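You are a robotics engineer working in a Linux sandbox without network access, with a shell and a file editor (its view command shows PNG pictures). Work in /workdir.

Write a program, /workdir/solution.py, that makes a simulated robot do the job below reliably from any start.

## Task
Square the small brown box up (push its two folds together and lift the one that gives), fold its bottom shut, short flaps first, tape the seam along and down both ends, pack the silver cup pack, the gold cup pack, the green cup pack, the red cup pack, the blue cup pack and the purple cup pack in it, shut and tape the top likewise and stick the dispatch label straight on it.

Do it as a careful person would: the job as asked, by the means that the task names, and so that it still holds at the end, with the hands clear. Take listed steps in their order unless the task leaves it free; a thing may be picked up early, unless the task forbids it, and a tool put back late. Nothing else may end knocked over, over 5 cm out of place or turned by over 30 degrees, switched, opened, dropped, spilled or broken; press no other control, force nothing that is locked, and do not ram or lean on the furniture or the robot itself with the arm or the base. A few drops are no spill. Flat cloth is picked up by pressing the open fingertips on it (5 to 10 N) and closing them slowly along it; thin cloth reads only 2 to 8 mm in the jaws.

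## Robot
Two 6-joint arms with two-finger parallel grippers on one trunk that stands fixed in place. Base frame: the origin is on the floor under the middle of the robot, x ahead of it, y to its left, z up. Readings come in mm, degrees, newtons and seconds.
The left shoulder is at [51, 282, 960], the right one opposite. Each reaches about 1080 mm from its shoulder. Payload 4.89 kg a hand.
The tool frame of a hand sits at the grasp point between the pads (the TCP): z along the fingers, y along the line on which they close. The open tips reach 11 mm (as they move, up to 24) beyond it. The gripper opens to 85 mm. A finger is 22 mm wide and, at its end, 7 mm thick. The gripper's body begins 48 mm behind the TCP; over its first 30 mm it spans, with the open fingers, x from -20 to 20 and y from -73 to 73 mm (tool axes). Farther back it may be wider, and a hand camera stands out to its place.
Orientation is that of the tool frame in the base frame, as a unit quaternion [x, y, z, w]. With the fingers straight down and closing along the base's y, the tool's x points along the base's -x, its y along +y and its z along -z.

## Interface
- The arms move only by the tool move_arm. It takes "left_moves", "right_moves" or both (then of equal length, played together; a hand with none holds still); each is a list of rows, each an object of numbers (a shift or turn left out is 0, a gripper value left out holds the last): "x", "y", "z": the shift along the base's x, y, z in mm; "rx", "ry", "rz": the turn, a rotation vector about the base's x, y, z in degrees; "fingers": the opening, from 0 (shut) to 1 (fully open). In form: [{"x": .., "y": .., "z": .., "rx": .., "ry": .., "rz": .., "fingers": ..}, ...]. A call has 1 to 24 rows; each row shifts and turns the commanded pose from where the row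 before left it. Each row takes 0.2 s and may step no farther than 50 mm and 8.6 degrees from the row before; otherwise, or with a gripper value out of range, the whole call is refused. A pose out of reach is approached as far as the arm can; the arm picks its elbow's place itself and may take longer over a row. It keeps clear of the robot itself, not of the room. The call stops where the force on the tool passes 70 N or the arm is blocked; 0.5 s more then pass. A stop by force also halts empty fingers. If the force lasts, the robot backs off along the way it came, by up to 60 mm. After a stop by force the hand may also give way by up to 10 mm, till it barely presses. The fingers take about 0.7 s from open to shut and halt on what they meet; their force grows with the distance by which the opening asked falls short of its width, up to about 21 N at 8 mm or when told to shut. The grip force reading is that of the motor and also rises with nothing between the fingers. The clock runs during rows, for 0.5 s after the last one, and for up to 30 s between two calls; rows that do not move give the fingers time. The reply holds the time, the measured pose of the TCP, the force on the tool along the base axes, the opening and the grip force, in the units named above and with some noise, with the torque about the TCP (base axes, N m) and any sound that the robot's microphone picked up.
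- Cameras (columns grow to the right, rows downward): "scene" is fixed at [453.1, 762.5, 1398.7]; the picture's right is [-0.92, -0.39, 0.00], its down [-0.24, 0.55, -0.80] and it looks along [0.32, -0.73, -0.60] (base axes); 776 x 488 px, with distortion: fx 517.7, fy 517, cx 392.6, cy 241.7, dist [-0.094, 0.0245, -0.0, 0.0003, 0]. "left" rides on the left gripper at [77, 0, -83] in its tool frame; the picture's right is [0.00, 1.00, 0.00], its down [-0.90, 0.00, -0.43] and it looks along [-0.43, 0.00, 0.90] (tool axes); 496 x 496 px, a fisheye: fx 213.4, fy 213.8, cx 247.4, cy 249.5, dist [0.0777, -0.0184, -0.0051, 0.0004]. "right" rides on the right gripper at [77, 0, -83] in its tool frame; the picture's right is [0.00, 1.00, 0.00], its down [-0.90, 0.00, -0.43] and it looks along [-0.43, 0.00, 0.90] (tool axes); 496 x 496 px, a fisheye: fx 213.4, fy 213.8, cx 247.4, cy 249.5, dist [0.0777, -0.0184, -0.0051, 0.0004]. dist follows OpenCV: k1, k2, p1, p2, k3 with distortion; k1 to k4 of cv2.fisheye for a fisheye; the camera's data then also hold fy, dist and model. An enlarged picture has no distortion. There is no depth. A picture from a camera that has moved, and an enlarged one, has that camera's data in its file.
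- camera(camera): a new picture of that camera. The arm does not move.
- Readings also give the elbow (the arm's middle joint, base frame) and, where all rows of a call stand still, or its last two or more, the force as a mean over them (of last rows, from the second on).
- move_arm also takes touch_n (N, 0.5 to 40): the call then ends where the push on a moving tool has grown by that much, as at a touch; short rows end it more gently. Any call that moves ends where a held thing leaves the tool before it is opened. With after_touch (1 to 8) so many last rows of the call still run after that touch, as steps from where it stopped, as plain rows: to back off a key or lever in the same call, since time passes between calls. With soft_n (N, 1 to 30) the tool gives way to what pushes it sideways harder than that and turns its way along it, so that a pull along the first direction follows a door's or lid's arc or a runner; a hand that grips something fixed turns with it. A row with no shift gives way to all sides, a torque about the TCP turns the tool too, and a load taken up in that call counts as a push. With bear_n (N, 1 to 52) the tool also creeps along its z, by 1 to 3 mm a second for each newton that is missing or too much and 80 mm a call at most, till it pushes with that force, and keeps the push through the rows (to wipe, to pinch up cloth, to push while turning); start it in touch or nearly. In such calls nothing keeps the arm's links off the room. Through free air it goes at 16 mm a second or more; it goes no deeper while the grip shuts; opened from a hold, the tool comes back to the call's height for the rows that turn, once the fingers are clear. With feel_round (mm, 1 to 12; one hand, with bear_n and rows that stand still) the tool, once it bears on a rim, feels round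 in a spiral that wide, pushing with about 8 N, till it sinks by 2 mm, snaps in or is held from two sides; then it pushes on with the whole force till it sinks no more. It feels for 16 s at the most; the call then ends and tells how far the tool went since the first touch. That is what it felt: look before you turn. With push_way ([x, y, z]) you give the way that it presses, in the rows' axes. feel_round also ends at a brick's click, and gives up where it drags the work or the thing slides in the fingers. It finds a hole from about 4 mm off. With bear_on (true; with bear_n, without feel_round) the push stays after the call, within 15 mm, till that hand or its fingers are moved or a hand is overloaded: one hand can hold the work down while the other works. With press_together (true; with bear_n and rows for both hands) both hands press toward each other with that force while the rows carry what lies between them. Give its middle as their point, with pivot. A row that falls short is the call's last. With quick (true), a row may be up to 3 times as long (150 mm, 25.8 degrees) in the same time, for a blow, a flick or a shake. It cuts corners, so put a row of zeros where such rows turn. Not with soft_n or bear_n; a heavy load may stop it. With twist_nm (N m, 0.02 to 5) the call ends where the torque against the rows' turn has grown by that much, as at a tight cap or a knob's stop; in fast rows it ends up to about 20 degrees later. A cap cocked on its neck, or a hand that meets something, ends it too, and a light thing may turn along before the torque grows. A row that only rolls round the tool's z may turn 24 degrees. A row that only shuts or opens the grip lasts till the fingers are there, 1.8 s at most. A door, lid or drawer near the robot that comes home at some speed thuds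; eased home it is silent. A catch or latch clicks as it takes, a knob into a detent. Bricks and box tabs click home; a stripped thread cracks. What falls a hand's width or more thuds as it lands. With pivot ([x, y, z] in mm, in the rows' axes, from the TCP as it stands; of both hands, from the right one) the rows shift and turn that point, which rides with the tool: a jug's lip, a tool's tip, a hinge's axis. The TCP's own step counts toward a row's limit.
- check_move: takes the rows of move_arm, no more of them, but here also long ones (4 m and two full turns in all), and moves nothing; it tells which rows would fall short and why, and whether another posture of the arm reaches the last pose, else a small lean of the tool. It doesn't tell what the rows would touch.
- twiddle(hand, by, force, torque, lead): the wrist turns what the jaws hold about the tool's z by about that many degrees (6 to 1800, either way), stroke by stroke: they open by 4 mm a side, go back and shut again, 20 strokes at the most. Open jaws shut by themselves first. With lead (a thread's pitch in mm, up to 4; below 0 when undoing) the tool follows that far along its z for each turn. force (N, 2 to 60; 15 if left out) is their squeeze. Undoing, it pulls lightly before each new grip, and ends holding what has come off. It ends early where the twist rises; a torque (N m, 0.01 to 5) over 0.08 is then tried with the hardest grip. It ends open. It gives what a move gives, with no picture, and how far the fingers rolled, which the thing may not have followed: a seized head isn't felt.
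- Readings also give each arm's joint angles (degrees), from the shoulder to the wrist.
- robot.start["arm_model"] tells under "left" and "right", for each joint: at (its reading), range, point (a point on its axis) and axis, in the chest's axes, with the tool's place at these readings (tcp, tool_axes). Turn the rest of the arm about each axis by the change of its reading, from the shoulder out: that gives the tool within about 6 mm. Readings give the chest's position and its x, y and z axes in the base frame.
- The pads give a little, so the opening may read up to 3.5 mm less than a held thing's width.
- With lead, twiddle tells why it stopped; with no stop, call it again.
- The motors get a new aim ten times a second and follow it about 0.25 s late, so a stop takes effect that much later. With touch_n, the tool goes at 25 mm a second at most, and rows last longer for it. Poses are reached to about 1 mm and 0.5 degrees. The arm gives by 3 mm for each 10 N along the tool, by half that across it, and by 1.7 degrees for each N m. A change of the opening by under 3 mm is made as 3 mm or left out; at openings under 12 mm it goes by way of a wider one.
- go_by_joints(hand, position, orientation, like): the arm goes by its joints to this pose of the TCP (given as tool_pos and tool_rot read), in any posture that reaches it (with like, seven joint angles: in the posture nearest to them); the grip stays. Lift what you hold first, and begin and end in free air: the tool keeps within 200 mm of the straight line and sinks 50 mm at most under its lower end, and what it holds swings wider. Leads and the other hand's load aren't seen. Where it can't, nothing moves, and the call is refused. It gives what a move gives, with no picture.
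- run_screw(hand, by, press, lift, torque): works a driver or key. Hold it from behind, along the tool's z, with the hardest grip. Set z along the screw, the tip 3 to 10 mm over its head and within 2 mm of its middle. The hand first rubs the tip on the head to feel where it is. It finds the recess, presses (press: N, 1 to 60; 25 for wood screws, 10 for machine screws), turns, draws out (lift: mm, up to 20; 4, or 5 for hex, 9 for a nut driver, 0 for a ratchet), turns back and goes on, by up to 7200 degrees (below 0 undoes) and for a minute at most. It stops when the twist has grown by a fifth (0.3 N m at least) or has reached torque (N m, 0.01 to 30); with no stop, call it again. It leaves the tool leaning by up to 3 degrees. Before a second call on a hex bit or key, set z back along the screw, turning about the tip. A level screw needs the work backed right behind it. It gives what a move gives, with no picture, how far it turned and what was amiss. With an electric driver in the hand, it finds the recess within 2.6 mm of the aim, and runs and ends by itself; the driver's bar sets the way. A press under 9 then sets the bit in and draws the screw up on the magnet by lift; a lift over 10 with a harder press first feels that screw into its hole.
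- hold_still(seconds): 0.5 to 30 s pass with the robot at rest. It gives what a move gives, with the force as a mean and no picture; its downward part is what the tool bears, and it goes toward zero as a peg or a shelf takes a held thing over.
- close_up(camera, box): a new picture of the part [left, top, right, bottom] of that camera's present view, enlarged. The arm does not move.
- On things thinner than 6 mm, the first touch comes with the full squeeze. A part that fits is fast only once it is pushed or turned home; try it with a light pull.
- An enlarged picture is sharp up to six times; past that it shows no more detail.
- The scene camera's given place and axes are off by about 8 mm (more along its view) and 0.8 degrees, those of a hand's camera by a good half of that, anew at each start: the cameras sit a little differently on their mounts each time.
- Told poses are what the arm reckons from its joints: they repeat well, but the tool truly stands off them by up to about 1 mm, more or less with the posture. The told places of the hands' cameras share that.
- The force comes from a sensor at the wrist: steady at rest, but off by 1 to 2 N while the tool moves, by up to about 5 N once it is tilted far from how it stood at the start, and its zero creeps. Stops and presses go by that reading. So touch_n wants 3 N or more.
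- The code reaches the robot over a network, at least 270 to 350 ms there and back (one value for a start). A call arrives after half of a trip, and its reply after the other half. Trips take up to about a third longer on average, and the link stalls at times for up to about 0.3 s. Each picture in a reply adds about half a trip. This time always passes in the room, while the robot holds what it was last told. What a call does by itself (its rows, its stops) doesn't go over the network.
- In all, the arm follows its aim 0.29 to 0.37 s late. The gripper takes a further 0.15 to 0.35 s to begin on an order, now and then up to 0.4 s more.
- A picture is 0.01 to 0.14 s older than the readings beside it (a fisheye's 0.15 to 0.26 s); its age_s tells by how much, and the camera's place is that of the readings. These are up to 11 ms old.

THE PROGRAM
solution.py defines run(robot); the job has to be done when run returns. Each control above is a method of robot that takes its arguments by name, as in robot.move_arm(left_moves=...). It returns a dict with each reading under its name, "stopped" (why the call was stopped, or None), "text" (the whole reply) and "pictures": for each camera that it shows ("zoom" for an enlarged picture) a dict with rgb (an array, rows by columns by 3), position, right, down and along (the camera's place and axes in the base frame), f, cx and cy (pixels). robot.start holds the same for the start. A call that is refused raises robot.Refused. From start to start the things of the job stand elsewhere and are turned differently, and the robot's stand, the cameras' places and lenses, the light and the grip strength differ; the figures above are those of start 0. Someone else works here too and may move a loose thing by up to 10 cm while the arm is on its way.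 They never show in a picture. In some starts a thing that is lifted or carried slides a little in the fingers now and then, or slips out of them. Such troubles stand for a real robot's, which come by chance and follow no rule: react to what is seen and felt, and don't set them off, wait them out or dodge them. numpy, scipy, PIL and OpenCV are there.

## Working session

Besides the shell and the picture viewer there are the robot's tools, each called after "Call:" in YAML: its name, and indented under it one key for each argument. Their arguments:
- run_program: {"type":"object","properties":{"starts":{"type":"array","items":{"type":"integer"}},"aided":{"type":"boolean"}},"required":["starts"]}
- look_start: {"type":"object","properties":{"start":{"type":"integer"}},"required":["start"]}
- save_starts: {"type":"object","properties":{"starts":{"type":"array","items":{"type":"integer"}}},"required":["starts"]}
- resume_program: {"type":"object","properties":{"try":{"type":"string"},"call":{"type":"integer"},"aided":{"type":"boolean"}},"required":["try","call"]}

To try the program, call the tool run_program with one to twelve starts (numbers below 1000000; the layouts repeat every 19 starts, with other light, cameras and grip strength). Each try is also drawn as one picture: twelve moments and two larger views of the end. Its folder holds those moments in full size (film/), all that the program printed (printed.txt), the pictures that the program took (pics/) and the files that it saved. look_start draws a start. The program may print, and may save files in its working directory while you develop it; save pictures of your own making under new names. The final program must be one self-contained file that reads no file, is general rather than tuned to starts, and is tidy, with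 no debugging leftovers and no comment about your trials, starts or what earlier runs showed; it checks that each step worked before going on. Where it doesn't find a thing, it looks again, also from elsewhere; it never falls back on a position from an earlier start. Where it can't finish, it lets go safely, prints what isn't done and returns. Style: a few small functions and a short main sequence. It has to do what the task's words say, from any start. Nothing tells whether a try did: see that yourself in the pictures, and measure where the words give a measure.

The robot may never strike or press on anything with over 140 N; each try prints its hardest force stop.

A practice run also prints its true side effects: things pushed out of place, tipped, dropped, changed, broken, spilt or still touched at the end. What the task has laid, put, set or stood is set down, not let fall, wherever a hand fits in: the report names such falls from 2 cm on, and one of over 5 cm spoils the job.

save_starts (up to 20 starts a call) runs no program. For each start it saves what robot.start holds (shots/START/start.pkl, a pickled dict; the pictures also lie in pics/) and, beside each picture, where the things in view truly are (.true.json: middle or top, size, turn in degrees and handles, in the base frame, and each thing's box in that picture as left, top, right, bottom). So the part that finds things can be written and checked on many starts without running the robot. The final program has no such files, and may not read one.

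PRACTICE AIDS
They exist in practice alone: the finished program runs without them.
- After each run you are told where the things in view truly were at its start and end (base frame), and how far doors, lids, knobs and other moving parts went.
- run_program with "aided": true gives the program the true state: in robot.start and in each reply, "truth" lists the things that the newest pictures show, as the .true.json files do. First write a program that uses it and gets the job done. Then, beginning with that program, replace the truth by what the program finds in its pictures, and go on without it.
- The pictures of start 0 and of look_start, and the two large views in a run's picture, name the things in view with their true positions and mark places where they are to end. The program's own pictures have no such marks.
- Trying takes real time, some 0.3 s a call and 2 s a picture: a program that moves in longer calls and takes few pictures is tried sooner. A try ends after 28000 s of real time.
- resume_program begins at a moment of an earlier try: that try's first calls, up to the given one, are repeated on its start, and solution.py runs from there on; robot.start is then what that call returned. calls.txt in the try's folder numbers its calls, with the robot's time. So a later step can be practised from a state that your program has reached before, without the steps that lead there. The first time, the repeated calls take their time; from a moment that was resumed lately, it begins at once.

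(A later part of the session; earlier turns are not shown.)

```bash
cd /workdir/dev; grep "seat\|STEP\|TROUBLE\|stock\|stray \|left the" /workdir/runs/066_start1097/log.txt | cut -c1-130 | sed -n 14,60p
```

```text
   seat [-0.  -0.  -1.  -0.6] 0.89 grip 27.0 true h[ 0.7 -0.1 -0.8] c[ 0.2  0.2 -0.8] swing -0.0
== STEP 4 turn the box over #221 t=478
== STEP 5 pack the cup packs #250 t=538
   ! #282 move_arm 600.9 heard: thud stopped in row 9 (right hand): the held thing left the tool; the commanded pose is now the
   stock ['silver'] ['green', 'red', 'blue', 'purple']
   stray [855. -17. 766.] 0.73 -> [847. -27. 766.] 40 True 0.95
   stray way (310, 0, 0, 68.0) 15.0
   ! #373 move_arm 789.6 heard: thud stopped in row 11 (right hand): the held thing left the tool; the commanded pose is now th
   stock ['silver', 'green', 'red', 'blue'] []
   stray [624. -31. 766.] 0.85 -> [626. -38. 766.] 280 True 0.97
   stray way (280, 0, 0, 52.0) 15.0
   stray [855. -17. 766.] 0.77 -> [847. -27. 766.] 40 True 0.96
   stray way (310, 0, 0, 68.0) 15.0
   stray way (280, 0, 0, 52.0) 15.0
   stock ['silver', 'green', 'red', 'blue'] ['purple']
   stray [856. -15. 766.] 0.75 -> [847. -27. 766.] 40 True 0.97
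   stray way (310, 0, 0, 68.0) 15.0
   stock ['silver', 'green', 'red', 'blue', 'purple'] []
   stray [854. -18. 766.] 0.76 -> [846. -27. 766.] 40 True 0.97
   stray way (310, 0, 0, 68.0) 15.0
   stray way (310, 0, 0, 68.0) 15.0
   stock ['silver', 'green', 'red', 'blue', 'purple'] ['gold']
   stock ['silver', 'green', 'red', 'blue', 'purple', 'gold'] []
== STEP 6 fold the top shut #542 t=1160
== STEP 7 tape the top #581 t=1255
   seat [ 0. -0.  0. -0.] 0.31 grip 26.7 true h[0.8 0.4 0.2] c[ 0.3 -0.  -0.4] swing -0.4
   seat [-4.  -1.7 -0.4 -0. ] 0.89 grip 26.7 true h[ 2.8  0.1 -0.6] c[ 2.9  0.3 -3.1] swing -1.5
   seat [-0. -0. -0.  0.] 0.1 grip 26.8 true h[ 3.4  0.8 -0.6] c[ 3.1 -0.6 -2.8] swing -1.4
   seat [ 0.6 -0.  -0.8 -0.7] 0.87 grip 27.4 true h[ 3.3 -0.4 -1.3] c[ 2.8  0.3 -1.8] swing -0.3
   seat [ 0.3 -0.3 -1.4 -0.3] 0.86 grip 27.5 true h[ 1.9  0.2 -0.5] c[ 1.5  0.2 -0.4] swing 0.0
   seat [-4.5 -0.3 -0.2 -0.6] 0.87 grip 26.5 true h[ 2.2 -0.5 -1.1] c[ 1.3 -0.5 -0.7] swing 0.2
   seat [-0.4 -0.8  0.  -0.5] 0.42 grip 26.9 true h[ 1.5 -0.1 -0.9] c[ 1.7 -0.1 -0.5] swing 0.3
   seat [-0.  0. -0.  0.] 0.06 grip 27.1 true h[ 0.4  2.5 -0.3] c[ 1.5 -2.2 -1. ] swing -0.4
   seat [-2.6 -1.6 -1.9 -0.8] 0.85 grip 26.7 true h[1.9 0.6 1. ] c[ 1.7  0.3 -1.9] swing -1.8
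== STEP 8 stick the label on #671 t=1448
   ! #689 move_arm 1493.0 stopped in row 2 (left hand): the held thing left the tool; the commanded pose is now the 
   ! #696 move_arm 1509.2 stopped in row 2 (left hand): the held thing left the tool; the commanded pose is now the 
```

Call:
run_program:
  starts: [106,1082,1092,1097,110,111,112,113,114,115,116,117]
  aided: true

```text
start 106: the program ran to its end; ended at 319 s after 152 calls; force stops 0; side effects: none; picture: runs/069_start106/film.png
truly, at the start (base frame, mm): small brown box middle [728.0, 224.0, 742.0], turned -85.0 degrees; silver cup pack middle [700.0, -181.0, 774.0], turned -50.0 degrees; small brown box inside top [684.0, 220.0, 833.0], turned -85.0 degrees; gold cup pack middle [794.0, -181.0, 774.0], turned -104.0 degrees; green cup pack middle [787.0, -273.0, 774.0], turned -151.0 degrees; red cup pack middle [695.0, -271.0, 774.0], turned 6.0 degrees; blue cup pack middle [876.0, -214.0, 774.0], turned -175.0 degrees; purple cup pack middle [886.0, -288.0, 774.0], turned -176.0 degrees; dispatch label middle [1004.0, -177.0, 815.0], turned -69.0 degrees; small brown box left bottom flap middle [632.0, 256.0, 749.0], turned to 0.0 degrees (shut 90.0, open 0.0); small brown box front bottom flap middle [632.0, 216.0, 742.0], turned to 0.0 degrees (shut 90.0, open 0.0); small brown box left wall middle [724.0, 264.0, 749.0], turned to 2.0 degrees (shut 90.0, open 0.0); small brown box back bottom flap middle [648.0, 37.0, 752.0], turned to 0.0 degrees (shut 90.0, open 0.0); small brown box right bottom flap middle [656.0, -3.0, 745.0], turned to -0.0 degrees (shut 90.0, open 0.0); small brown box back wall middle [744.0, 45.0, 752.0], turned to 178.0 degrees (shut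 90.0, open 0.0); small brown box left top flap middle [816.0, 273.0, 749.0], turned to 0.0 degrees (shut 90.0, open 0.0)
truly, at the end (base frame, mm): small brown box middle [647.0, 223.0, 881.0], turned -142.0 degrees; silver cup pack middle [700.0, -181.0, 774.0], turned -50.0 degrees; small brown box inside top [703.0, 151.0, 926.0], turned -142.0 degrees; gold cup pack middle [794.0, -181.0, 774.0], turned -104.0 degrees; green cup pack middle [787.0, -273.0, 774.0], turned -151.0 degrees; red cup pack middle [695.0, -271.0, 774.0], turned 6.0 degrees; blue cup pack middle [876.0, -214.0, 774.0], turned -175.0 degrees; purple cup pack middle [886.0, -288.0, 774.0], turned -176.0 degrees; dispatch label middle [1004.0, -177.0, 815.0], turned -69.0 degrees; small brown box right bottom flap middle [635.0, 98.0, 926.0], turned to 93.1 degrees (shut 90.0, open 0.0); small brown box front bottom flap middle [670.0, 194.0, 959.0], turned to 53.6 degrees (shut 90.0, open 0.0); small brown box right wall middle [599.0, 70.0, 881.0], turned to 89.6 degrees (shut 90.0, open 0.0); small brown box back bottom flap middle [736.0, 107.0, 959.0], turned to 53.6 degrees (shut 90.0, open 0.0); small brown box left bottom flap middle [771.0, 204.0, 926.0], turned to 93.1 degrees (shut 90.0, open 0.0); small brown box back wall middle [759.0, 78.0, 881.0], turned to 90.4 degrees (shut 90.0, open 0.0); small brown box right top flap middle [599.0, 70.0, 789.0], turned to -0.0 degrees (shut 90.0, open 0.0)
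truly, parts that move: small brown box left bottom flap turns from 90 (shut) to 0 (open) degrees: 0 at the start, -2.9 to 155.3 on the way, 93.1 at the end; small brown box front bottom flap turns from 90 (shut) to 0 (open) degrees: 0 at the start, -0.3 to 90.4 on the way, 53.6 at the end; small brown box left wall turns from 90 (shut) to 0 (open) degrees: 2 at the start, 2 to 135 on the way, 90 at the end; small brown box back bottom flap turns from 90 (shut) to 0 (open) degrees: 0 at the start, 0 to 90.4 on the way, 53.6 at the end; small brown box right bottom flap turns from 90 (shut) to 0 (open) degrees: -0 at the start, -0.6 to 155.4 on the way, 93.1 at the end; small brown box back wall turns from 90 (shut) to 0 (open) degrees: 178 at the start, 45 to 178 on the way, 90.4 at the end; small brown box left top flap turns from 90 (shut) to 0 (open) degrees: 0 at the start, 0 to 0 on the way, 0 at the end; small brown box back top flap turns from 90 (shut) to 0 (open) degrees: 0 at the start, 0 to 0 on the way, 0 at the end
Stopped, because the tape gun is not to be seen. Not done: tape the bottom, turn the box over, pack the cup packs, fold the top shut, tape the top, stick the label on.

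start 1082: the program ran to its end; ended at 1034 s after 492 calls; force stops 0; side effects: none; picture: runs/069_start1082/film.png
truly, at the start (base frame, mm): small brown box middle [765.0, 340.0, 742.0], turned -90.0 degrees; silver cup pack middle [610.0, -33.0, 774.0], turned -158.0 degrees; small brown box inside top [720.0, 340.0, 833.0], turned -90.0 degrees; gold cup pack middle [745.0, -45.0, 774.0], turned -90.0 degrees; green cup pack middle [847.0, -21.0, 774.0], turned 43.0 degrees; red cup pack middle [684.0, -158.0, 774.0], turned -49.0 degrees; blue cup pack middle [767.0, -121.0, 774.0], turned 76.0 degrees; purple cup pack middle [840.0, -152.0, 774.0], turned 84.0 degrees; dispatch label middle [940.0, -80.0, 815.0], turned -90.0 degrees; small brown box left bottom flap middle [673.0, 380.0, 749.0], turned to 0.0 degrees (shut 90.0, open 0.0); small brown box front bottom flap middle [669.0, 340.0, 742.0], turned to 0.0 degrees (shut 90.0, open 0.0); small brown box back bottom flap middle [669.0, 160.0, 752.0], turned to 0.0 degrees (shut 90.0, open 0.0); small brown box left wall middle [765.0, 380.0, 749.0], turned to 2.0 degrees (shut 90.0, open 0.0); small brown box back wall middle [765.0, 160.0, 752.0], turned to 178.0 degrees (shut 90.0, open 0.0); small brown box right bottom flap middle [673.0, 120.0, 745.0], turned to -0.0 degrees (shut 90.0, open 0.0); small brown box right wall middle [765.0, 120.0, 745.0], turned to 2.0 degrees (shut 90.0, open 0.0)
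truly, at the end (base frame, mm): small brown box middle [651.0, 222.0, 792.0], turned 36.0 degrees; dispatch label middle [676.0, 175.0, 845.0], turned -55.0 degrees; small brown box left top flap middle [635.0, 98.0, 839.0], turned to 90.0 degrees (shut 90.0, open 0.0); small brown box front top flap middle [678.0, 185.0, 843.0], turned to 90.2 degrees (shut 90.0, open 0.0); small brown box left wall middle [599.0, 71.0, 792.0], turned to 89.2 degrees (shut 90.0, open 0.0); small brown box back top flap middle [734.0, 111.0, 843.0], turned to 90.2 degrees (shut 90.0, open 0.0); small brown box right top flap middle [776.0, 198.0, 837.0], turned to 92.8 degrees (shut 90.0, open 0.0); small brown box back wall middle [760.0, 74.0, 792.0], turned to 90.8 degrees (shut 90.0, open 0.0); small brown box right wall middle [813.0, 225.0, 792.0], turned to 89.2 degrees (shut 90.0, open 0.0); red tape gun middle [786.0, 589.0, 769.0], turned -8.0 degrees
truly, parts that move: small brown box left bottom flap turns from 90 (shut) to 0 (open) degrees: 0 at the start, -1.5 to 154.8 on the way, 90 at the end; small brown box front bottom flap turns from 90 (shut) to 0 (open) degrees: 0 at the start, 0 to 90.4 on the way, 90 at the end; small brown box back bottom flap turns from 90 (shut) to 0 (open) degrees: 0 at the start, 0 to 90.4 on the way, 90 at the end; small brown box left wall turns from 90 (shut) to 0 (open) degrees: 2 at the start, 2 to 135 on the way, 89.2 at the end; small brown box back wall turns from 90 (shut) to 0 (open) degrees: 178 at the start, 45 to 178 on the way, 90.8 at the end; small brown box right bottom flap turns from 90 (shut) to 0 (open) degrees: -0 at the start, -0.9 to 154.7 on the way, 89.7 at the end; small brown box right wall turns from 90 (shut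) to 0 (open) degrees: 2 at the start, 2 to 135 on the way, 89.2 at the end; small brown box left top flap turns from 90 (shut) to 0 (open) degrees: 0 at the start, 0 to 104.4 on the way, 90 at the end

start 1092: the program ran to its end; ended at 1136 s after 517 calls; force stops 0; side effects: none; picture: runs/069_start1092/film.png
truly, at the start (base frame, mm): small brown box middle [771.0, 325.0, 742.0], turned -97.0 degrees; silver cup pack middle [704.0, -60.0, 774.0], turned -145.0 degrees; small brown box inside top [727.0, 330.0, 833.0], turned -97.0 degrees; gold cup pack middle [789.0, -72.0, 774.0], turned -81.0 degrees; green cup pack middle [907.0, -69.0, 774.0], turned -82.0 degrees; red cup pack middle [712.0, -161.0, 774.0], turned -114.0 degrees; blue cup pack middle [815.0, -154.0, 774.0], turned 159.0 degrees; purple cup pack middle [895.0, -155.0, 774.0], turned 9.0 degrees; dispatch label middle [1019.0, -60.0, 815.0], turned -81.0 degrees; small brown box back bottom flap middle [654.0, 158.0, 752.0], turned to 0.0 degrees (shut 90.0, open 0.0); small brown box front bottom flap middle [675.0, 336.0, 742.0], turned to 0.0 degrees (shut 90.0, open 0.0); small brown box right bottom flap middle [653.0, 118.0, 745.0], turned to -0.0 degrees (shut 90.0, open 0.0); small brown box left bottom flap middle [684.0, 376.0, 749.0], turned to 0.0 degrees (shut 90.0, open 0.0); small brown box back wall middle [750.0, 147.0, 752.0], turned to 178.0 degrees (shut 90.0, open 0.0)
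truly, at the end (base frame, mm): small brown box middle [654.0, 223.0, 792.0], turned 37.0 degrees; dispatch label middle [680.0, 177.0, 845.0], turned -54.0 degrees; small brown box left top flap middle [639.0, 97.0, 839.0], turned to 90.0 degrees (shut 90.0, open 0.0); small brown box front top flap middle [682.0, 186.0, 843.0], turned to 90.2 degrees (shut 90.0, open 0.0); small brown box left wall middle [602.0, 70.0, 792.0], turned to 90.6 degrees (shut 90.0, open 0.0); small brown box back top flap middle [735.0, 111.0, 843.0], turned to 90.2 degrees (shut 90.0, open 0.0); small brown box right top flap middle [777.0, 200.0, 836.0], turned to 93.3 degrees (shut 90.0, open 0.0); small brown box back wall middle [762.0, 74.0, 792.0], turned to 89.4 degrees (shut 90.0, open 0.0); small brown box right wall middle [814.0, 227.0, 792.0], turned to 90.6 degrees (shut 90.0, open 0.0)
truly, parts that move: small brown box back bottom flap turns from 90 (shut) to 0 (open) degrees: 0 at the start, 0 to 90.4 on the way, 90 at the end; small brown box front bottom flap turns from 90 (shut) to 0 (open) degrees: 0 at the start, 0 to 90.4 on the way, 90 at the end; small brown box right bottom flap turns from 90 (shut) to 0 (open) degrees: -0 at the start, -1 to 152.9 on the way, 89.8 at the end; small brown box left bottom flap turns from 90 (shut) to 0 (open) degrees: 0 at the start, 0 to 156.6 on the way, 90 at the end; small brown box back wall turns from 90 (shut) to 0 (open) degrees: 178 at the start, 45 to 178 on the way, 89.4 at the end; small brown box left wall turns from 90 (shut) to 0 (open) degrees: 2 at the start, 2 to 135 on the way, 90.6 at the end; small brown box left top flap turns from 90 (shut) to 0 (open) degrees: 0 at the start, 0 to 104.9 on the way,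 90 at the end; small brown box back top flap turns from 90 (shut) to 0 (open) degrees: 0 at the start, -0.2 to 90.3 on the way, 90.2 at the end

start 1097: the program ran to its end; ended at 1230 s after 583 calls; force stops 0; side effects: none; picture: runs/069_start1097/film.png
truly, at the start (base frame, mm): small brown box middle [761.0, 327.0, 742.0], turned -94.0 degrees; silver cup pack middle [669.0, -92.0, 774.0], turned -117.0 degrees; small brown box inside top [716.0, 331.0, 833.0], turned -94.0 degrees; gold cup pack middle [780.0, -52.0, 774.0], turned -3.0 degrees; green cup pack middle [853.0, -52.0, 774.0], turned 92.0 degrees; red cup pack middle [633.0, -219.0, 774.0], turned -159.0 degrees; blue cup pack middle [715.0, -174.0, 774.0], turned -1.0 degrees; purple cup pack middle [892.0, -247.0, 774.0], turned 12.0 degrees; dispatch label middle [961.0, -125.0, 815.0], turned -66.0 degrees; small brown box front bottom flap middle [665.0, 334.0, 742.0], turned to 0.0 degrees (shut 90.0, open 0.0); small brown box left bottom flap middle [672.0, 374.0, 749.0], turned to 0.0 degrees (shut 90.0, open 0.0); small brown box back bottom flap middle [651.0, 155.0, 752.0], turned to 0.0 degrees (shut 90.0, open 0.0); small brown box left wall middle [764.0, 367.0, 749.0], turned to 2.0 degrees (shut 90.0, open 0.0); small brown box right bottom flap middle [652.0, 115.0, 745.0], turned to -0.0 degrees (shut 90.0, open 0.0); small brown box back wall middle [747.0, 148.0, 752.0], turned to 178.0 degrees (shut 90.0, open 0.0); small brown box right wall middle [744.0, 108.0, 745.0], turned to 2.0 degrees (shut 90.0, open 0.0)
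truly, at the end (base frame, mm): small brown box middle [652.0, 222.0, 792.0], turned 36.0 degrees; dispatch label middle [679.0, 177.0, 845.0], turned -54.0 degrees; small brown box left top flap middle [637.0, 97.0, 839.0], turned to 89.9 degrees (shut 90.0, open 0.0); small brown box front top flap middle [679.0, 185.0, 843.0], turned to 90.2 degrees (shut 90.0, open 0.0); small brown box left wall middle [601.0, 69.0, 792.0], turned to 89.8 degrees (shut 90.0, open 0.0); small brown box back top flap middle [734.0, 111.0, 843.0], turned to 90.2 degrees (shut 90.0, open 0.0); small brown box right top flap middle [776.0, 199.0, 837.0], turned to 92.8 degrees (shut 90.0, open 0.0); small brown box back wall middle [761.0, 74.0, 792.0], turned to 90.2 degrees (shut 90.0, open 0.0); small brown box right wall middle [813.0, 226.0, 792.0], turned to 89.8 degrees (shut 90.0, open 0.0); small brown box front bottom flap middle [679.0, 185.0, 742.0], turned to 90.0 degrees (shut 90.0, open 0.0)
truly, parts that move: small brown box front bottom flap turns from 90 (shut) to 0 (open) degrees: 0 at the start, 0 to 90.5 on the way, 90 at the end; small brown box left bottom flap turns from 90 (shut) to 0 (open) degrees: 0 at the start, -1.6 to 156.2 on the way, 90 at the end; small brown box back bottom flap turns from 90 (shut) to 0 (open) degrees: 0 at the start, 0 to 90.4 on the way, 90 at the end; small brown box left wall turns from 90 (shut) to 0 (open) degrees: 2 at the start, 2 to 135 on the way, 89.8 at the end; small brown box right bottom flap turns from 90 (shut) to 0 (open) degrees: -0 at the start, -0.9 to 155.2 on the way, 89.7 at the end; small brown box back wall turns from 90 (shut) to 0 (open) degrees: 178 at the start, 45 to 178 on the way, 90.2 at the end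; small brown box right wall turns from 90 (shut) to 0 (open) degrees: 2 at the start, 2 to 135 on the way, 89.8 at the end; small brown box left top flap turns from 90 (shut) to 0 (open) degrees: 0 at the start, 0 to 104.1 on the way, 89.9 at the end

start 110: the program ran to its end; ended at 1031 s after 484 calls; force stops 0; side effects: none; picture: runs/069_start110/film.png
truly, at the start (base frame, mm): small brown box middle [755.0, 263.0, 742.0], turned -93.0 degrees; silver cup pack middle [791.0, -225.0, 774.0], turned 99.0 degrees; small brown box inside top [710.0, 265.0, 833.0], turned -93.0 degrees; gold cup pack middle [721.0, -80.0, 774.0], turned -94.0 degrees; green cup pack middle [901.0, -189.0, 774.0], turned -62.0 degrees; red cup pack middle [683.0, -179.0, 774.0], turned 69.0 degrees; blue cup pack middle [701.0, -282.0, 774.0], turned -15.0 degrees; purple cup pack middle [946.0, -273.0, 774.0], turned -161.0 degrees; dispatch label middle [1061.0, -137.0, 815.0], turned -87.0 degrees; small brown box front bottom flap middle [659.0, 268.0, 742.0], turned to 0.0 degrees (shut 90.0, open 0.0); small brown box left bottom flap middle [664.0, 307.0, 749.0], turned to 0.0 degrees (shut 90.0, open 0.0); small brown box back bottom flap middle [651.0, 88.0, 752.0], turned to 0.0 degrees (shut 90.0, open 0.0); small brown box left wall middle [757.0, 303.0, 749.0], turned to 2.0 degrees (shut 90.0, open 0.0); small brown box back wall middle [747.0, 84.0, 752.0], turned to 178.0 degrees (shut 90.0, open 0.0); small brown box left top flap middle [849.0, 299.0, 749.0], turned to 0.0 degrees (shut 90.0, open 0.0); small brown box front top flap middle [851.0, 259.0, 742.0], turned to 0.0 degrees (shut 90.0, open 0.0)
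truly, at the end (base frame, mm): small brown box middle [656.0, 221.0, 792.0], turned 37.0 degrees; dispatch label middle [684.0, 175.0, 845.0], turned -53.0 degrees; small brown box left top flap middle [641.0, 95.0, 839.0], turned to 89.9 degrees (shut 90.0, open 0.0); small brown box front top flap middle [683.0, 184.0, 843.0], turned to 90.2 degrees (shut 90.0, open 0.0); small brown box left wall middle [605.0, 68.0, 792.0], turned to 90.0 degrees (shut 90.0, open 0.0); small brown box back top flap middle [738.0, 110.0, 843.0], turned to 90.2 degrees (shut 90.0, open 0.0); small brown box right top flap middle [779.0, 198.0, 837.0], turned to 92.8 degrees (shut 90.0, open 0.0); small brown box back wall middle [765.0, 73.0, 792.0], turned to 90.0 degrees (shut 90.0, open 0.0)
truly, parts that move: small brown box front bottom flap turns from 90 (shut) to 0 (open) degrees: 0 at the start, 0 to 90.4 on the way, 90 at the end; small brown box left bottom flap turns from 90 (shut) to 0 (open) degrees: 0 at the start, -0.3 to 152.7 on the way, 90 at the end; small brown box back bottom flap turns from 90 (shut) to 0 (open) degrees: 0 at the start, 0 to 90.4 on the way, 90 at the end; small brown box left wall turns from 90 (shut) to 0 (open) degrees: 2 at the start, 2 to 135 on the way, 90 at the end; small brown box back wall turns from 90 (shut) to 0 (open) degrees: 178 at the start, 45 to 178 on the way, 90 at the end; small brown box left top flap turns from 90 (shut) to 0 (open) degrees: 0 at the start, 0 to 104.2 on the way, 89.9 at the end; small brown box front top flap turns from 90 (shut) to 0 (open) degrees: 0 at the start, -0.2 to 90.4 on the way, 90.2 at the end; small brown box back top flap turns from 90 (shut) to 0 (open) degrees: 0 at the start, -0.2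 to 90.3 on the way, 90.2 at the end

start 111: the program ran to its end; ended at 1606 s after 768 calls; force stops 0; side effects: none; picture: runs/069_start111/film.png
truly, at the start (base frame, mm): small brown box middle [738.0, 287.0, 742.0], turned -73.0 degrees; silver cup pack middle [715.0, -165.0, 774.0], turned 147.0 degrees; small brown box inside top [696.0, 274.0, 833.0], turned -73.0 degrees; gold cup pack middle [743.0, -66.0, 774.0], turned -115.0 degrees; green cup pack middle [977.0, -238.0, 774.0], turned -76.0 degrees; red cup pack middle [837.0, -112.0, 774.0], turned -15.0 degrees; blue cup pack middle [639.0, -84.0, 774.0], turned -174.0 degrees; purple cup pack middle [830.0, -206.0, 774.0], turned -13.0 degrees; dispatch label middle [950.0, -127.0, 815.0], turned -82.0 degrees; small brown box front bottom flap middle [646.0, 258.0, 742.0], turned to 0.0 degrees (shut 90.0, open 0.0); small brown box left bottom flap middle [638.0, 298.0, 749.0], turned to 0.0 degrees (shut 90.0, open 0.0); small brown box left wall middle [726.0, 325.0, 749.0], turned to 2.0 degrees (shut 90.0, open 0.0); small brown box back bottom flap middle [700.0, 86.0, 752.0], turned to 0.0 degrees (shut 90.0, open 0.0); small brown box back wall middle [792.0, 115.0, 752.0], turned to 178.0 degrees (shut 90.0, open 0.0); small brown box left top flap middle [814.0, 353.0, 749.0], turned to 0.0 degrees (shut 90.0, open 0.0); small brown box front top flap middle [830.0, 315.0, 742.0], turned to 0.0 degrees (shut 90.0, open 0.0)
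truly, at the end (base frame, mm): small brown box middle [652.0, 220.0, 792.0], turned 37.0 degrees; dispatch label middle [678.0, 175.0, 845.0], turned -53.0 degrees; small brown box left top flap middle [638.0, 94.0, 839.0], turned to 89.9 degrees (shut 90.0, open 0.0); small brown box front top flap middle [679.0, 183.0, 843.0], turned to 90.2 degrees (shut 90.0, open 0.0); small brown box left wall middle [601.0, 67.0, 792.0], turned to 90.4 degrees (shut 90.0, open 0.0); small brown box back top flap middle [734.0, 109.0, 843.0], turned to 90.2 degrees (shut 90.0, open 0.0); small brown box right top flap middle [775.0, 198.0, 837.0], turned to 93.1 degrees (shut 90.0, open 0.0); small brown box back wall middle [761.0, 72.0, 792.0], turned to 89.6 degrees (shut 90.0, open 0.0); small brown box right wall middle [812.0, 225.0, 792.0], turned to 90.4 degrees (shut 90.0, open 0.0); red tape gun middle [798.0, 577.0, 769.0], turned 3.0 degrees
truly, parts that move: small brown box front bottom flap turns from 90 (shut) to 0 (open) degrees: 0 at the start, 0 to 90.4 on the way, 90 at the end; small brown box left bottom flap turns from 90 (shut) to 0 (open) degrees: 0 at the start, -2.4 to 156.9 on the way, 90 at the end; small brown box left wall turns from 90 (shut) to 0 (open) degrees: 2 at the start, 2 to 135 on the way, 90.4 at the end; small brown box back bottom flap turns from 90 (shut) to 0 (open) degrees: 0 at the start, 0 to 90.4 on the way, 90 at the end; small brown box back wall turns from 90 (shut) to 0 (open) degrees: 178 at the start, 45 to 178 on the way, 89.6 at the end; small brown box left top flap turns from 90 (shut) to 0 (open) degrees: 0 at the start, 0 to 104.2 on the way, 89.9 at the end; small brown box front top flap turns from 90 (shut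) to 0 (open) degrees: 0 at the start, -0.4 to 90.4 on the way, 90.2 at the end; small brown box back top flap turns from 90 (shut) to 0 (open) degrees: 0 at the start, 0 to 90.3 on the way, 90.2 at the end

start 112: the program ran to its end; ended at 1087 s after 488 calls; force stops 0; side effects: none; picture: runs/069_start112/film.png
truly, at the start (base frame, mm): small brown box middle [769.0, 214.0, 742.0], turned -96.0 degrees; silver cup pack middle [650.0, -120.0, 774.0], turned 17.0 degrees; small brown box inside top [725.0, 219.0, 833.0], turned -96.0 degrees; gold cup pack middle [743.0, -124.0, 774.0], turned 19.0 degrees; green cup pack middle [824.0, -280.0, 774.0], turned -86.0 degrees; red cup pack middle [644.0, -245.0, 774.0], turned 14.0 degrees; blue cup pack middle [737.0, -233.0, 774.0], turned 152.0 degrees; purple cup pack middle [838.0, -190.0, 774.0], turned 93.0 degrees; dispatch label middle [945.0, -146.0, 815.0], turned -88.0 degrees; small brown box left bottom flap middle [682.0, 264.0, 749.0], turned to 0.0 degrees (shut 90.0, open 0.0); small brown box front bottom flap middle [673.0, 225.0, 742.0], turned to 0.0 degrees (shut 90.0, open 0.0); small brown box back bottom flap middle [653.0, 46.0, 752.0], turned to 0.0 degrees (shut 90.0, open 0.0); small brown box left wall middle [774.0, 254.0, 749.0], turned to 2.0 degrees (shut 90.0, open 0.0); small brown box right bottom flap middle [653.0, 5.0, 745.0], turned to -0.0 degrees (shut 90.0, open 0.0); small brown box back wall middle [749.0, 35.0, 752.0], turned to 178.0 degrees (shut 90.0, open 0.0)
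truly, at the end (base frame, mm): small brown box middle [656.0, 220.0, 792.0], turned 37.0 degrees; dispatch label middle [683.0, 173.0, 845.0], turned -53.0 degrees; small brown box left top flap middle [642.0, 93.0, 839.0], turned to 90.0 degrees (shut 90.0, open 0.0); small brown box front top flap middle [683.0, 183.0, 843.0], turned to 90.2 degrees (shut 90.0, open 0.0); small brown box left wall middle [605.0, 66.0, 792.0], turned to 90.8 degrees (shut 90.0, open 0.0); small brown box back top flap middle [737.0, 108.0, 843.0], turned to 90.2 degrees (shut 90.0, open 0.0); small brown box right top flap middle [779.0, 198.0, 836.0], turned to 93.6 degrees (shut 90.0, open 0.0); small brown box back wall middle [764.0, 72.0, 792.0], turned to 89.2 degrees (shut 90.0, open 0.0); small brown box front bottom flap middle [683.0, 183.0, 742.0], turned to 90.0 degrees (shut 90.0, open 0.0); red tape gun middle [818.0, 532.0, 769.0], turned 8.0 degrees
truly, parts that move: small brown box left bottom flap turns from 90 (shut) to 0 (open) degrees: 0 at the start, -2 to 157.6 on the way, 90 at the end; small brown box front bottom flap turns from 90 (shut) to 0 (open) degrees: 0 at the start, 0 to 90.4 on the way, 90 at the end; small brown box back bottom flap turns from 90 (shut) to 0 (open) degrees: 0 at the start, 0 to 90.4 on the way, 90 at the end; small brown box left wall turns from 90 (shut) to 0 (open) degrees: 2 at the start, 2 to 135 on the way, 90.8 at the end; small brown box right bottom flap turns from 90 (shut) to 0 (open) degrees: -0 at the start, -0.7 to 153.5 on the way, 89.7 at the end; small brown box back wall turns from 90 (shut) to 0 (open) degrees: 178 at the start, 45 to 178 on the way, 89.2 at the end; small brown box back top flap turns from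 90 (shut) to 0 (open) degrees: 0 at the start, -0.5 to 90.3 on the way, 90.2 at the end; small brown box left top flap turns from 90 (shut) to 0 (open) degrees: 0 at the start, 0 to 104.2 on the way, 90 at the end

start 113: the program ran to its end; ended at 1096 s after 502 calls; force stops 0; side effects: none; picture: runs/069_start113/film.png
truly, at the start (base frame, mm): small brown box middle [765.0, 340.0, 742.0], turned -90.0 degrees; silver cup pack middle [610.0, -33.0, 774.0], turned -158.0 degrees; small brown box inside top [720.0, 340.0, 833.0], turned -90.0 degrees; gold cup pack middle [745.0, -45.0, 774.0], turned -90.0 degrees; green cup pack middle [847.0, -21.0, 774.0], turned 43.0 degrees; red cup pack middle [684.0, -158.0, 774.0], turned -49.0 degrees; blue cup pack middle [767.0, -121.0, 774.0], turned 76.0 degrees; purple cup pack middle [840.0, -152.0, 774.0], turned 84.0 degrees; dispatch label middle [940.0, -80.0, 815.0], turned -90.0 degrees; small brown box front bottom flap middle [669.0, 340.0, 742.0], turned to 0.0 degrees (shut 90.0, open 0.0); small brown box left bottom flap middle [673.0, 380.0, 749.0], turned to 0.0 degrees (shut 90.0, open 0.0); small brown box back bottom flap middle [669.0, 160.0, 752.0], turned to 0.0 degrees (shut 90.0, open 0.0); small brown box left wall middle [765.0, 380.0, 749.0], turned to 2.0 degrees (shut 90.0, open 0.0); small brown box right bottom flap middle [673.0, 120.0, 745.0], turned to -0.0 degrees (shut 90.0, open 0.0); small brown box back wall middle [765.0, 160.0, 752.0], turned to 178.0 degrees (shut 90.0, open 0.0)
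truly, at the end (base frame, mm): small brown box middle [653.0, 222.0, 792.0], turned 36.0 degrees; dispatch label middle [678.0, 176.0, 845.0], turned -54.0 degrees; small brown box left top flap middle [637.0, 97.0, 839.0], turned to 90.0 degrees (shut 90.0, open 0.0); small brown box front top flap middle [680.0, 185.0, 843.0], turned to 90.2 degrees (shut 90.0, open 0.0); small brown box left wall middle [601.0, 70.0, 792.0], turned to 89.5 degrees (shut 90.0, open 0.0); small brown box back top flap middle [735.0, 111.0, 843.0], turned to 90.2 degrees (shut 90.0, open 0.0); small brown box right top flap middle [777.0, 198.0, 838.0], turned to 91.7 degrees (shut 90.0, open 0.0); small brown box back wall middle [762.0, 74.0, 792.0], turned to 90.5 degrees (shut 90.0, open 0.0); small brown box right wall middle [814.0, 225.0, 792.0], turned to 89.5 degrees (shut 90.0, open 0.0); red tape gun middle [786.0, 589.0, 769.0], turned -7.0 degrees
truly, parts that move: small brown box front bottom flap turns from 90 (shut) to 0 (open) degrees: 0 at the start, 0 to 90.4 on the way, 90 at the end; small brown box left bottom flap turns from 90 (shut) to 0 (open) degrees: 0 at the start, -1 to 155.1 on the way, 90 at the end; small brown box back bottom flap turns from 90 (shut) to 0 (open) degrees: 0 at the start, 0 to 90.4 on the way, 90 at the end; small brown box left wall turns from 90 (shut) to 0 (open) degrees: 2 at the start, 2 to 135 on the way, 89.5 at the end; small brown box right bottom flap turns from 90 (shut) to 0 (open) degrees: -0 at the start, -0.9 to 154.5 on the way, 89.7 at the end; small brown box back wall turns from 90 (shut) to 0 (open) degrees: 178 at the start, 45 to 178 on the way, 90.5 at the end; small brown box left top flap turns from 90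 (shut) to 0 (open) degrees: 0 at the start, 0 to 104.2 on the way, 90 at the end; small brown box back top flap turns from 90 (shut) to 0 (open) degrees: 0 at the start, 0 to 90.3 on the way, 90.2 at the end

start 114: the program ran to its end; ended at 1033 s after 486 calls; force stops 0; side effects: none; picture: runs/069_start114/film.png
truly, at the start (base frame, mm): small brown box middle [687.0, 269.0, 742.0], turned -75.0 degrees; silver cup pack middle [686.0, -85.0, 774.0], turned 174.0 degrees; small brown box inside top [644.0, 258.0, 833.0], turned -75.0 degrees; gold cup pack middle [975.0, -240.0, 774.0], turned 172.0 degrees; green cup pack middle [842.0, -99.0, 774.0], turned -93.0 degrees; red cup pack middle [664.0, -228.0, 774.0], turned -95.0 degrees; blue cup pack middle [749.0, -203.0, 774.0], turned -81.0 degrees; purple cup pack middle [829.0, -188.0, 774.0], turned -62.0 degrees; dispatch label middle [962.0, -104.0, 815.0], turned -86.0 degrees; small brown box front bottom flap middle [594.0, 245.0, 742.0], turned to 0.0 degrees (shut 90.0, open 0.0); small brown box left bottom flap middle [588.0, 284.0, 749.0], turned to 0.0 degrees (shut 90.0, open 0.0); small brown box back bottom flap middle [640.0, 71.0, 752.0], turned to 0.0 degrees (shut 90.0, open 0.0); small brown box left wall middle [677.0, 308.0, 749.0], turned to 2.0 degrees (shut 90.0, open 0.0); small brown box back wall middle [733.0, 95.0, 752.0], turned to 178.0 degrees (shut 90.0, open 0.0); small brown box left top flap middle [767.0, 332.0, 749.0], turned to 0.0 degrees (shut 90.0, open 0.0); small brown box front top flap middle [781.0, 294.0, 742.0], turned to 0.0 degrees (shut 90.0, open 0.0)
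truly, at the end (base frame, mm): small brown box middle [655.0, 222.0, 792.0], turned 37.0 degrees; dispatch label middle [683.0, 178.0, 845.0], turned -53.0 degrees; small brown box left top flap middle [640.0, 95.0, 839.0], turned to 89.9 degrees (shut 90.0, open 0.0); small brown box front top flap middle [682.0, 185.0, 843.0], turned to 90.2 degrees (shut 90.0, open 0.0); small brown box left wall middle [603.0, 68.0, 792.0], turned to 91.2 degrees (shut 90.0, open 0.0); small brown box back top flap middle [735.0, 109.0, 843.0], turned to 90.2 degrees (shut 90.0, open 0.0); small brown box right top flap middle [777.0, 200.0, 836.0], turned to 94.0 degrees (shut 90.0, open 0.0); small brown box back wall middle [762.0, 73.0, 792.0], turned to 88.8 degrees (shut 90.0, open 0.0); small brown box right wall middle [814.0, 227.0, 792.0], turned to 91.2 degrees (shut 90.0, open 0.0)
truly, parts that move: small brown box front bottom flap turns from 90 (shut) to 0 (open) degrees: 0 at the start, 0 to 90.4 on the way, 90 at the end; small brown box left bottom flap turns from 90 (shut) to 0 (open) degrees: 0 at the start, -0.5 to 155.8 on the way, 90 at the end; small brown box back bottom flap turns from 90 (shut) to 0 (open) degrees: 0 at the start, 0 to 90.4 on the way, 90 at the end; small brown box left wall turns from 90 (shut) to 0 (open) degrees: 2 at the start, 2 to 135 on the way, 91.2 at the end; small brown box back wall turns from 90 (shut) to 0 (open) degrees: 178 at the start, 45 to 178 on the way, 88.8 at the end; small brown box left top flap turns from 90 (shut) to 0 (open) degrees: 0 at the start, 0 to 104.2 on the way, 89.9 at the end; small brown box front top flap turns from 90 (shut) to 0 (open) degrees: 0 at the start, -0.3 to 90.4 on the way,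 90.2 at the end; small brown box back top flap turns from 90 (shut) to 0 (open) degrees: 0 at the start, -0.2 to 90.3 on the way, 90.2 at the end

start 115: the program ran to its end; ended at 1036 s after 486 calls; force stops 0; side effects: none; picture: runs/069_start115/film.png
truly, at the start (base frame, mm): small brown box middle [765.0, 290.0, 742.0], turned -90.0 degrees; silver cup pack middle [615.0, -101.0, 774.0], turned -43.0 degrees; small brown box inside top [720.0, 290.0, 833.0], turned -90.0 degrees; gold cup pack middle [734.0, -74.0, 774.0], turned -174.0 degrees; green cup pack middle [830.0, -95.0, 774.0], turned -81.0 degrees; red cup pack middle [652.0, -217.0, 774.0], turned -124.0 degrees; blue cup pack middle [813.0, -228.0, 774.0], turned 87.0 degrees; purple cup pack middle [910.0, -250.0, 774.0], turned -121.0 degrees; dispatch label middle [940.0, -130.0, 815.0], turned -90.0 degrees; small brown box back bottom flap middle [669.0, 110.0, 752.0], turned to 0.0 degrees (shut 90.0, open 0.0); small brown box front bottom flap middle [669.0, 290.0, 742.0], turned to 0.0 degrees (shut 90.0, open 0.0); small brown box left bottom flap middle [673.0, 330.0, 749.0], turned to 0.0 degrees (shut 90.0, open 0.0); small brown box right bottom flap middle [673.0, 70.0, 745.0], turned to -0.0 degrees (shut 90.0, open 0.0); small brown box back wall middle [765.0, 110.0, 752.0], turned to 178.0 degrees (shut 90.0, open 0.0); small brown box left wall middle [765.0, 330.0, 749.0], turned to 2.0 degrees (shut 90.0, open 0.0); small brown box back top flap middle [861.0, 110.0, 752.0], turned to 0.0 degrees (shut 90.0, open 0.0)
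truly, at the end (base frame, mm): small brown box middle [651.0, 220.0, 792.0], turned 36.0 degrees; dispatch label middle [678.0, 173.0, 845.0], turned -54.0 degrees; small brown box left top flap middle [636.0, 95.0, 839.0], turned to 89.9 degrees (shut 90.0, open 0.0); small brown box front top flap middle [678.0, 183.0, 843.0], turned to 90.2 degrees (shut 90.0, open 0.0); small brown box left wall middle [600.0, 68.0, 792.0], turned to 89.4 degrees (shut 90.0, open 0.0); small brown box back top flap middle [734.0, 109.0, 843.0], turned to 90.2 degrees (shut 90.0, open 0.0); small brown box right top flap middle [775.0, 197.0, 836.0], turned to 94.1 degrees (shut 90.0, open 0.0); small brown box back wall middle [761.0, 73.0, 792.0], turned to 90.6 degrees (shut 90.0, open 0.0); small brown box right wall middle [812.0, 224.0, 792.0], turned to 89.4 degrees (shut 90.0, open 0.0); red tape gun middle [787.0, 541.0, 769.0], turned -7.0 degrees
truly, parts that move: small brown box back bottom flap turns from 90 (shut) to 0 (open) degrees: 0 at the start, 0 to 90.4 on the way, 90 at the end; small brown box front bottom flap turns from 90 (shut) to 0 (open) degrees: 0 at the start, 0 to 90.5 on the way, 90 at the end; small brown box left bottom flap turns from 90 (shut) to 0 (open) degrees: 0 at the start, -0.3 to 157.7 on the way, 90 at the end; small brown box right bottom flap turns from 90 (shut) to 0 (open) degrees: -0 at the start, -1 to 155 on the way, 89.7 at the end; small brown box back wall turns from 90 (shut) to 0 (open) degrees: 178 at the start, 45 to 178 on the way, 90.6 at the end; small brown box left wall turns from 90 (shut) to 0 (open) degrees: 2 at the start, 2 to 135 on the way, 89.4 at the end; small brown box back top flap turns from 90 (shut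) to 0 (open) degrees: 0 at the start, -0.2 to 90.3 on the way, 90.2 at the end; small brown box left top flap turns from 90 (shut) to 0 (open) degrees: 0 at the start, 0 to 104.5 on the way, 89.9 at the end

start 116: the program ran to its end; ended at 1078 s after 503 calls; force stops 0; side effects: none; picture: runs/069_start116/film.png
truly, at the start (base frame, mm): small brown box middle [693.0, 362.0, 742.0], turned -85.0 degrees; silver cup pack middle [624.0, -11.0, 774.0], turned 15.0 degrees; small brown box inside top [649.0, 358.0, 833.0], turned -85.0 degrees; gold cup pack middle [708.0, -19.0, 774.0], turned -41.0 degrees; green cup pack middle [827.0, -28.0, 774.0], turned 57.0 degrees; red cup pack middle [611.0, -173.0, 774.0], turned 141.0 degrees; blue cup pack middle [721.0, -110.0, 774.0], turned 126.0 degrees; purple cup pack middle [811.0, -124.0, 774.0], turned -24.0 degrees; dispatch label middle [971.0, -72.0, 815.0], turned -70.0 degrees; small brown box front bottom flap middle [597.0, 353.0, 742.0], turned to 0.0 degrees (shut 90.0, open 0.0); small brown box left bottom flap middle [598.0, 394.0, 749.0], turned to 0.0 degrees (shut 90.0, open 0.0); small brown box back bottom flap middle [613.0, 174.0, 752.0], turned to 0.0 degrees (shut 90.0, open 0.0); small brown box left wall middle [690.0, 402.0, 749.0], turned to 2.0 degrees (shut 90.0, open 0.0); small brown box back wall middle [709.0, 182.0, 752.0], turned to 178.0 degrees (shut 90.0, open 0.0); small brown box left top flap middle [782.0, 409.0, 749.0], turned to 0.0 degrees (shut 90.0, open 0.0); small brown box front top flap middle [789.0, 370.0, 742.0], turned to 0.0 degrees (shut 90.0, open 0.0)
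truly, at the end (base frame, mm): small brown box middle [653.0, 218.0, 792.0], turned 37.0 degrees; dispatch label middle [680.0, 171.0, 845.0], turned -53.0 degrees; small brown box left top flap middle [639.0, 91.0, 839.0], turned to 90.0 degrees (shut 90.0, open 0.0); small brown box left wall middle [602.0, 64.0, 792.0], turned to 91.4 degrees (shut 90.0, open 0.0); small brown box front top flap middle [681.0, 182.0, 843.0], turned to 90.2 degrees (shut 90.0, open 0.0); small brown box back top flap middle [733.0, 106.0, 843.0], turned to 90.2 degrees (shut 90.0, open 0.0); small brown box right top flap middle [775.0, 197.0, 836.0], turned to 94.1 degrees (shut 90.0, open 0.0); small brown box back wall middle [761.0, 70.0, 792.0], turned to 88.6 degrees (shut 90.0, open 0.0); small brown box right wall middle [812.0, 224.0, 792.0], turned to 91.4 degrees (shut 90.0, open 0.0); small brown box front bottom flap middle [681.0, 182.0, 742.0], turned to 90.0 degrees (shut 90.0, open 0.0)
truly, parts that move: small brown box front bottom flap turns from 90 (shut) to 0 (open) degrees: 0 at the start, 0 to 90.4 on the way, 90 at the end; small brown box left bottom flap turns from 90 (shut) to 0 (open) degrees: 0 at the start, 0 to 157.3 on the way, 90 at the end; small brown box back bottom flap turns from 90 (shut) to 0 (open) degrees: 0 at the start, 0 to 90.4 on the way, 90 at the end; small brown box left wall turns from 90 (shut) to 0 (open) degrees: 2 at the start, 2 to 135 on the way, 91.4 at the end; small brown box back wall turns from 90 (shut) to 0 (open) degrees: 178 at the start, 45 to 178 on the way, 88.6 at the end; small brown box left top flap turns from 90 (shut) to 0 (open) degrees: 0 at the start, 0 to 104.2 on the way, 90 at the end; small brown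 box front top flap turns from 90 (shut) to 0 (open) degrees: 0 at the start, -0.4 to 90.4 on the way, 90.2 at the end; small brown box back top flap turns from 90 (shut) to 0 (open) degrees: 0 at the start, -1 to 90.3 on the way, 90.2 at the end

start 117: the program ran to its end; ended at 1177 s after 574 calls; force stops 0; side effects: none; picture: runs/069_start117/film.png
truly, at the start (base frame, mm): small brown box middle [765.0, 290.0, 742.0], turned -90.0 degrees; silver cup pack middle [612.0, -75.0, 774.0], turned -142.0 degrees; small brown box inside top [720.0, 290.0, 833.0], turned -90.0 degrees; gold cup pack middle [745.0, -95.0, 774.0], turned -90.0 degrees; green cup pack middle [824.0, -76.0, 774.0], turned 84.0 degrees; red cup pack middle [670.0, -216.0, 774.0], turned -145.0 degrees; blue cup pack middle [913.0, -230.0, 774.0], turned -174.0 degrees; purple cup pack middle [777.0, -171.0, 774.0], turned -98.0 degrees; dispatch label middle [940.0, -130.0, 815.0], turned -90.0 degrees; small brown box back bottom flap middle [669.0, 110.0, 752.0], turned to 0.0 degrees (shut 90.0, open 0.0); small brown box front bottom flap middle [669.0, 290.0, 742.0], turned to 0.0 degrees (shut 90.0, open 0.0); small brown box left bottom flap middle [673.0, 330.0, 749.0], turned to 0.0 degrees (shut 90.0, open 0.0); small brown box back wall middle [765.0, 110.0, 752.0], turned to 178.0 degrees (shut 90.0, open 0.0); small brown box right wall middle [765.0, 70.0, 745.0], turned to 2.0 degrees (shut 90.0, open 0.0); small brown box left wall middle [765.0, 330.0, 749.0], turned to 2.0 degrees (shut 90.0, open 0.0)
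truly, at the end (base frame, mm): small brown box middle [650.0, 221.0, 792.0], turned 36.0 degrees; dispatch label middle [674.0, 173.0, 845.0], turned -55.0 degrees; small brown box left top flap middle [634.0, 97.0, 839.0], turned to 89.9 degrees (shut 90.0, open 0.0); small brown box front top flap middle [677.0, 183.0, 843.0], turned to 90.2 degrees (shut 90.0, open 0.0); small brown box left wall middle [598.0, 70.0, 792.0], turned to 88.9 degrees (shut 90.0, open 0.0); small brown box back top flap middle [733.0, 110.0, 843.0], turned to 90.2 degrees (shut 90.0, open 0.0); small brown box right top flap middle [775.0, 196.0, 837.0], turned to 93.3 degrees (shut 90.0, open 0.0); small brown box back wall middle [760.0, 73.0, 792.0], turned to 91.1 degrees (shut 90.0, open 0.0); small brown box right wall middle [812.0, 224.0, 792.0], turned to 88.9 degrees (shut 90.0, open 0.0); red tape gun middle [793.0, 540.0, 769.0], turned -8.0 degrees
truly, parts that move: small brown box back bottom flap turns from 90 (shut) to 0 (open) degrees: 0 at the start, 0 to 90.4 on the way, 90 at the end; small brown box front bottom flap turns from 90 (shut) to 0 (open) degrees: 0 at the start, 0 to 90.4 on the way, 90 at the end; small brown box left bottom flap turns from 90 (shut) to 0 (open) degrees: 0 at the start, -2.3 to 156.4 on the way, 90 at the end; small brown box back wall turns from 90 (shut) to 0 (open) degrees: 178 at the start, 45 to 178 on the way, 91.1 at the end; small brown box right wall turns from 90 (shut) to 0 (open) degrees: 2 at the start, 2 to 135 on the way, 88.9 at the end; small brown box left wall turns from 90 (shut) to 0 (open) degrees: 2 at the start, 2 to 135 on the way, 88.9 at the end; small brown box left top flap turns from 90 (shut) to 0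 (open) degrees: 0 at the start, 0 to 104.2 on the way, 89.9 at the end; small brown box back top flap turns from 90 (shut) to 0 (open) degrees: 0 at the start, 0 to 90.3 on the way, 90.2 at the end
```

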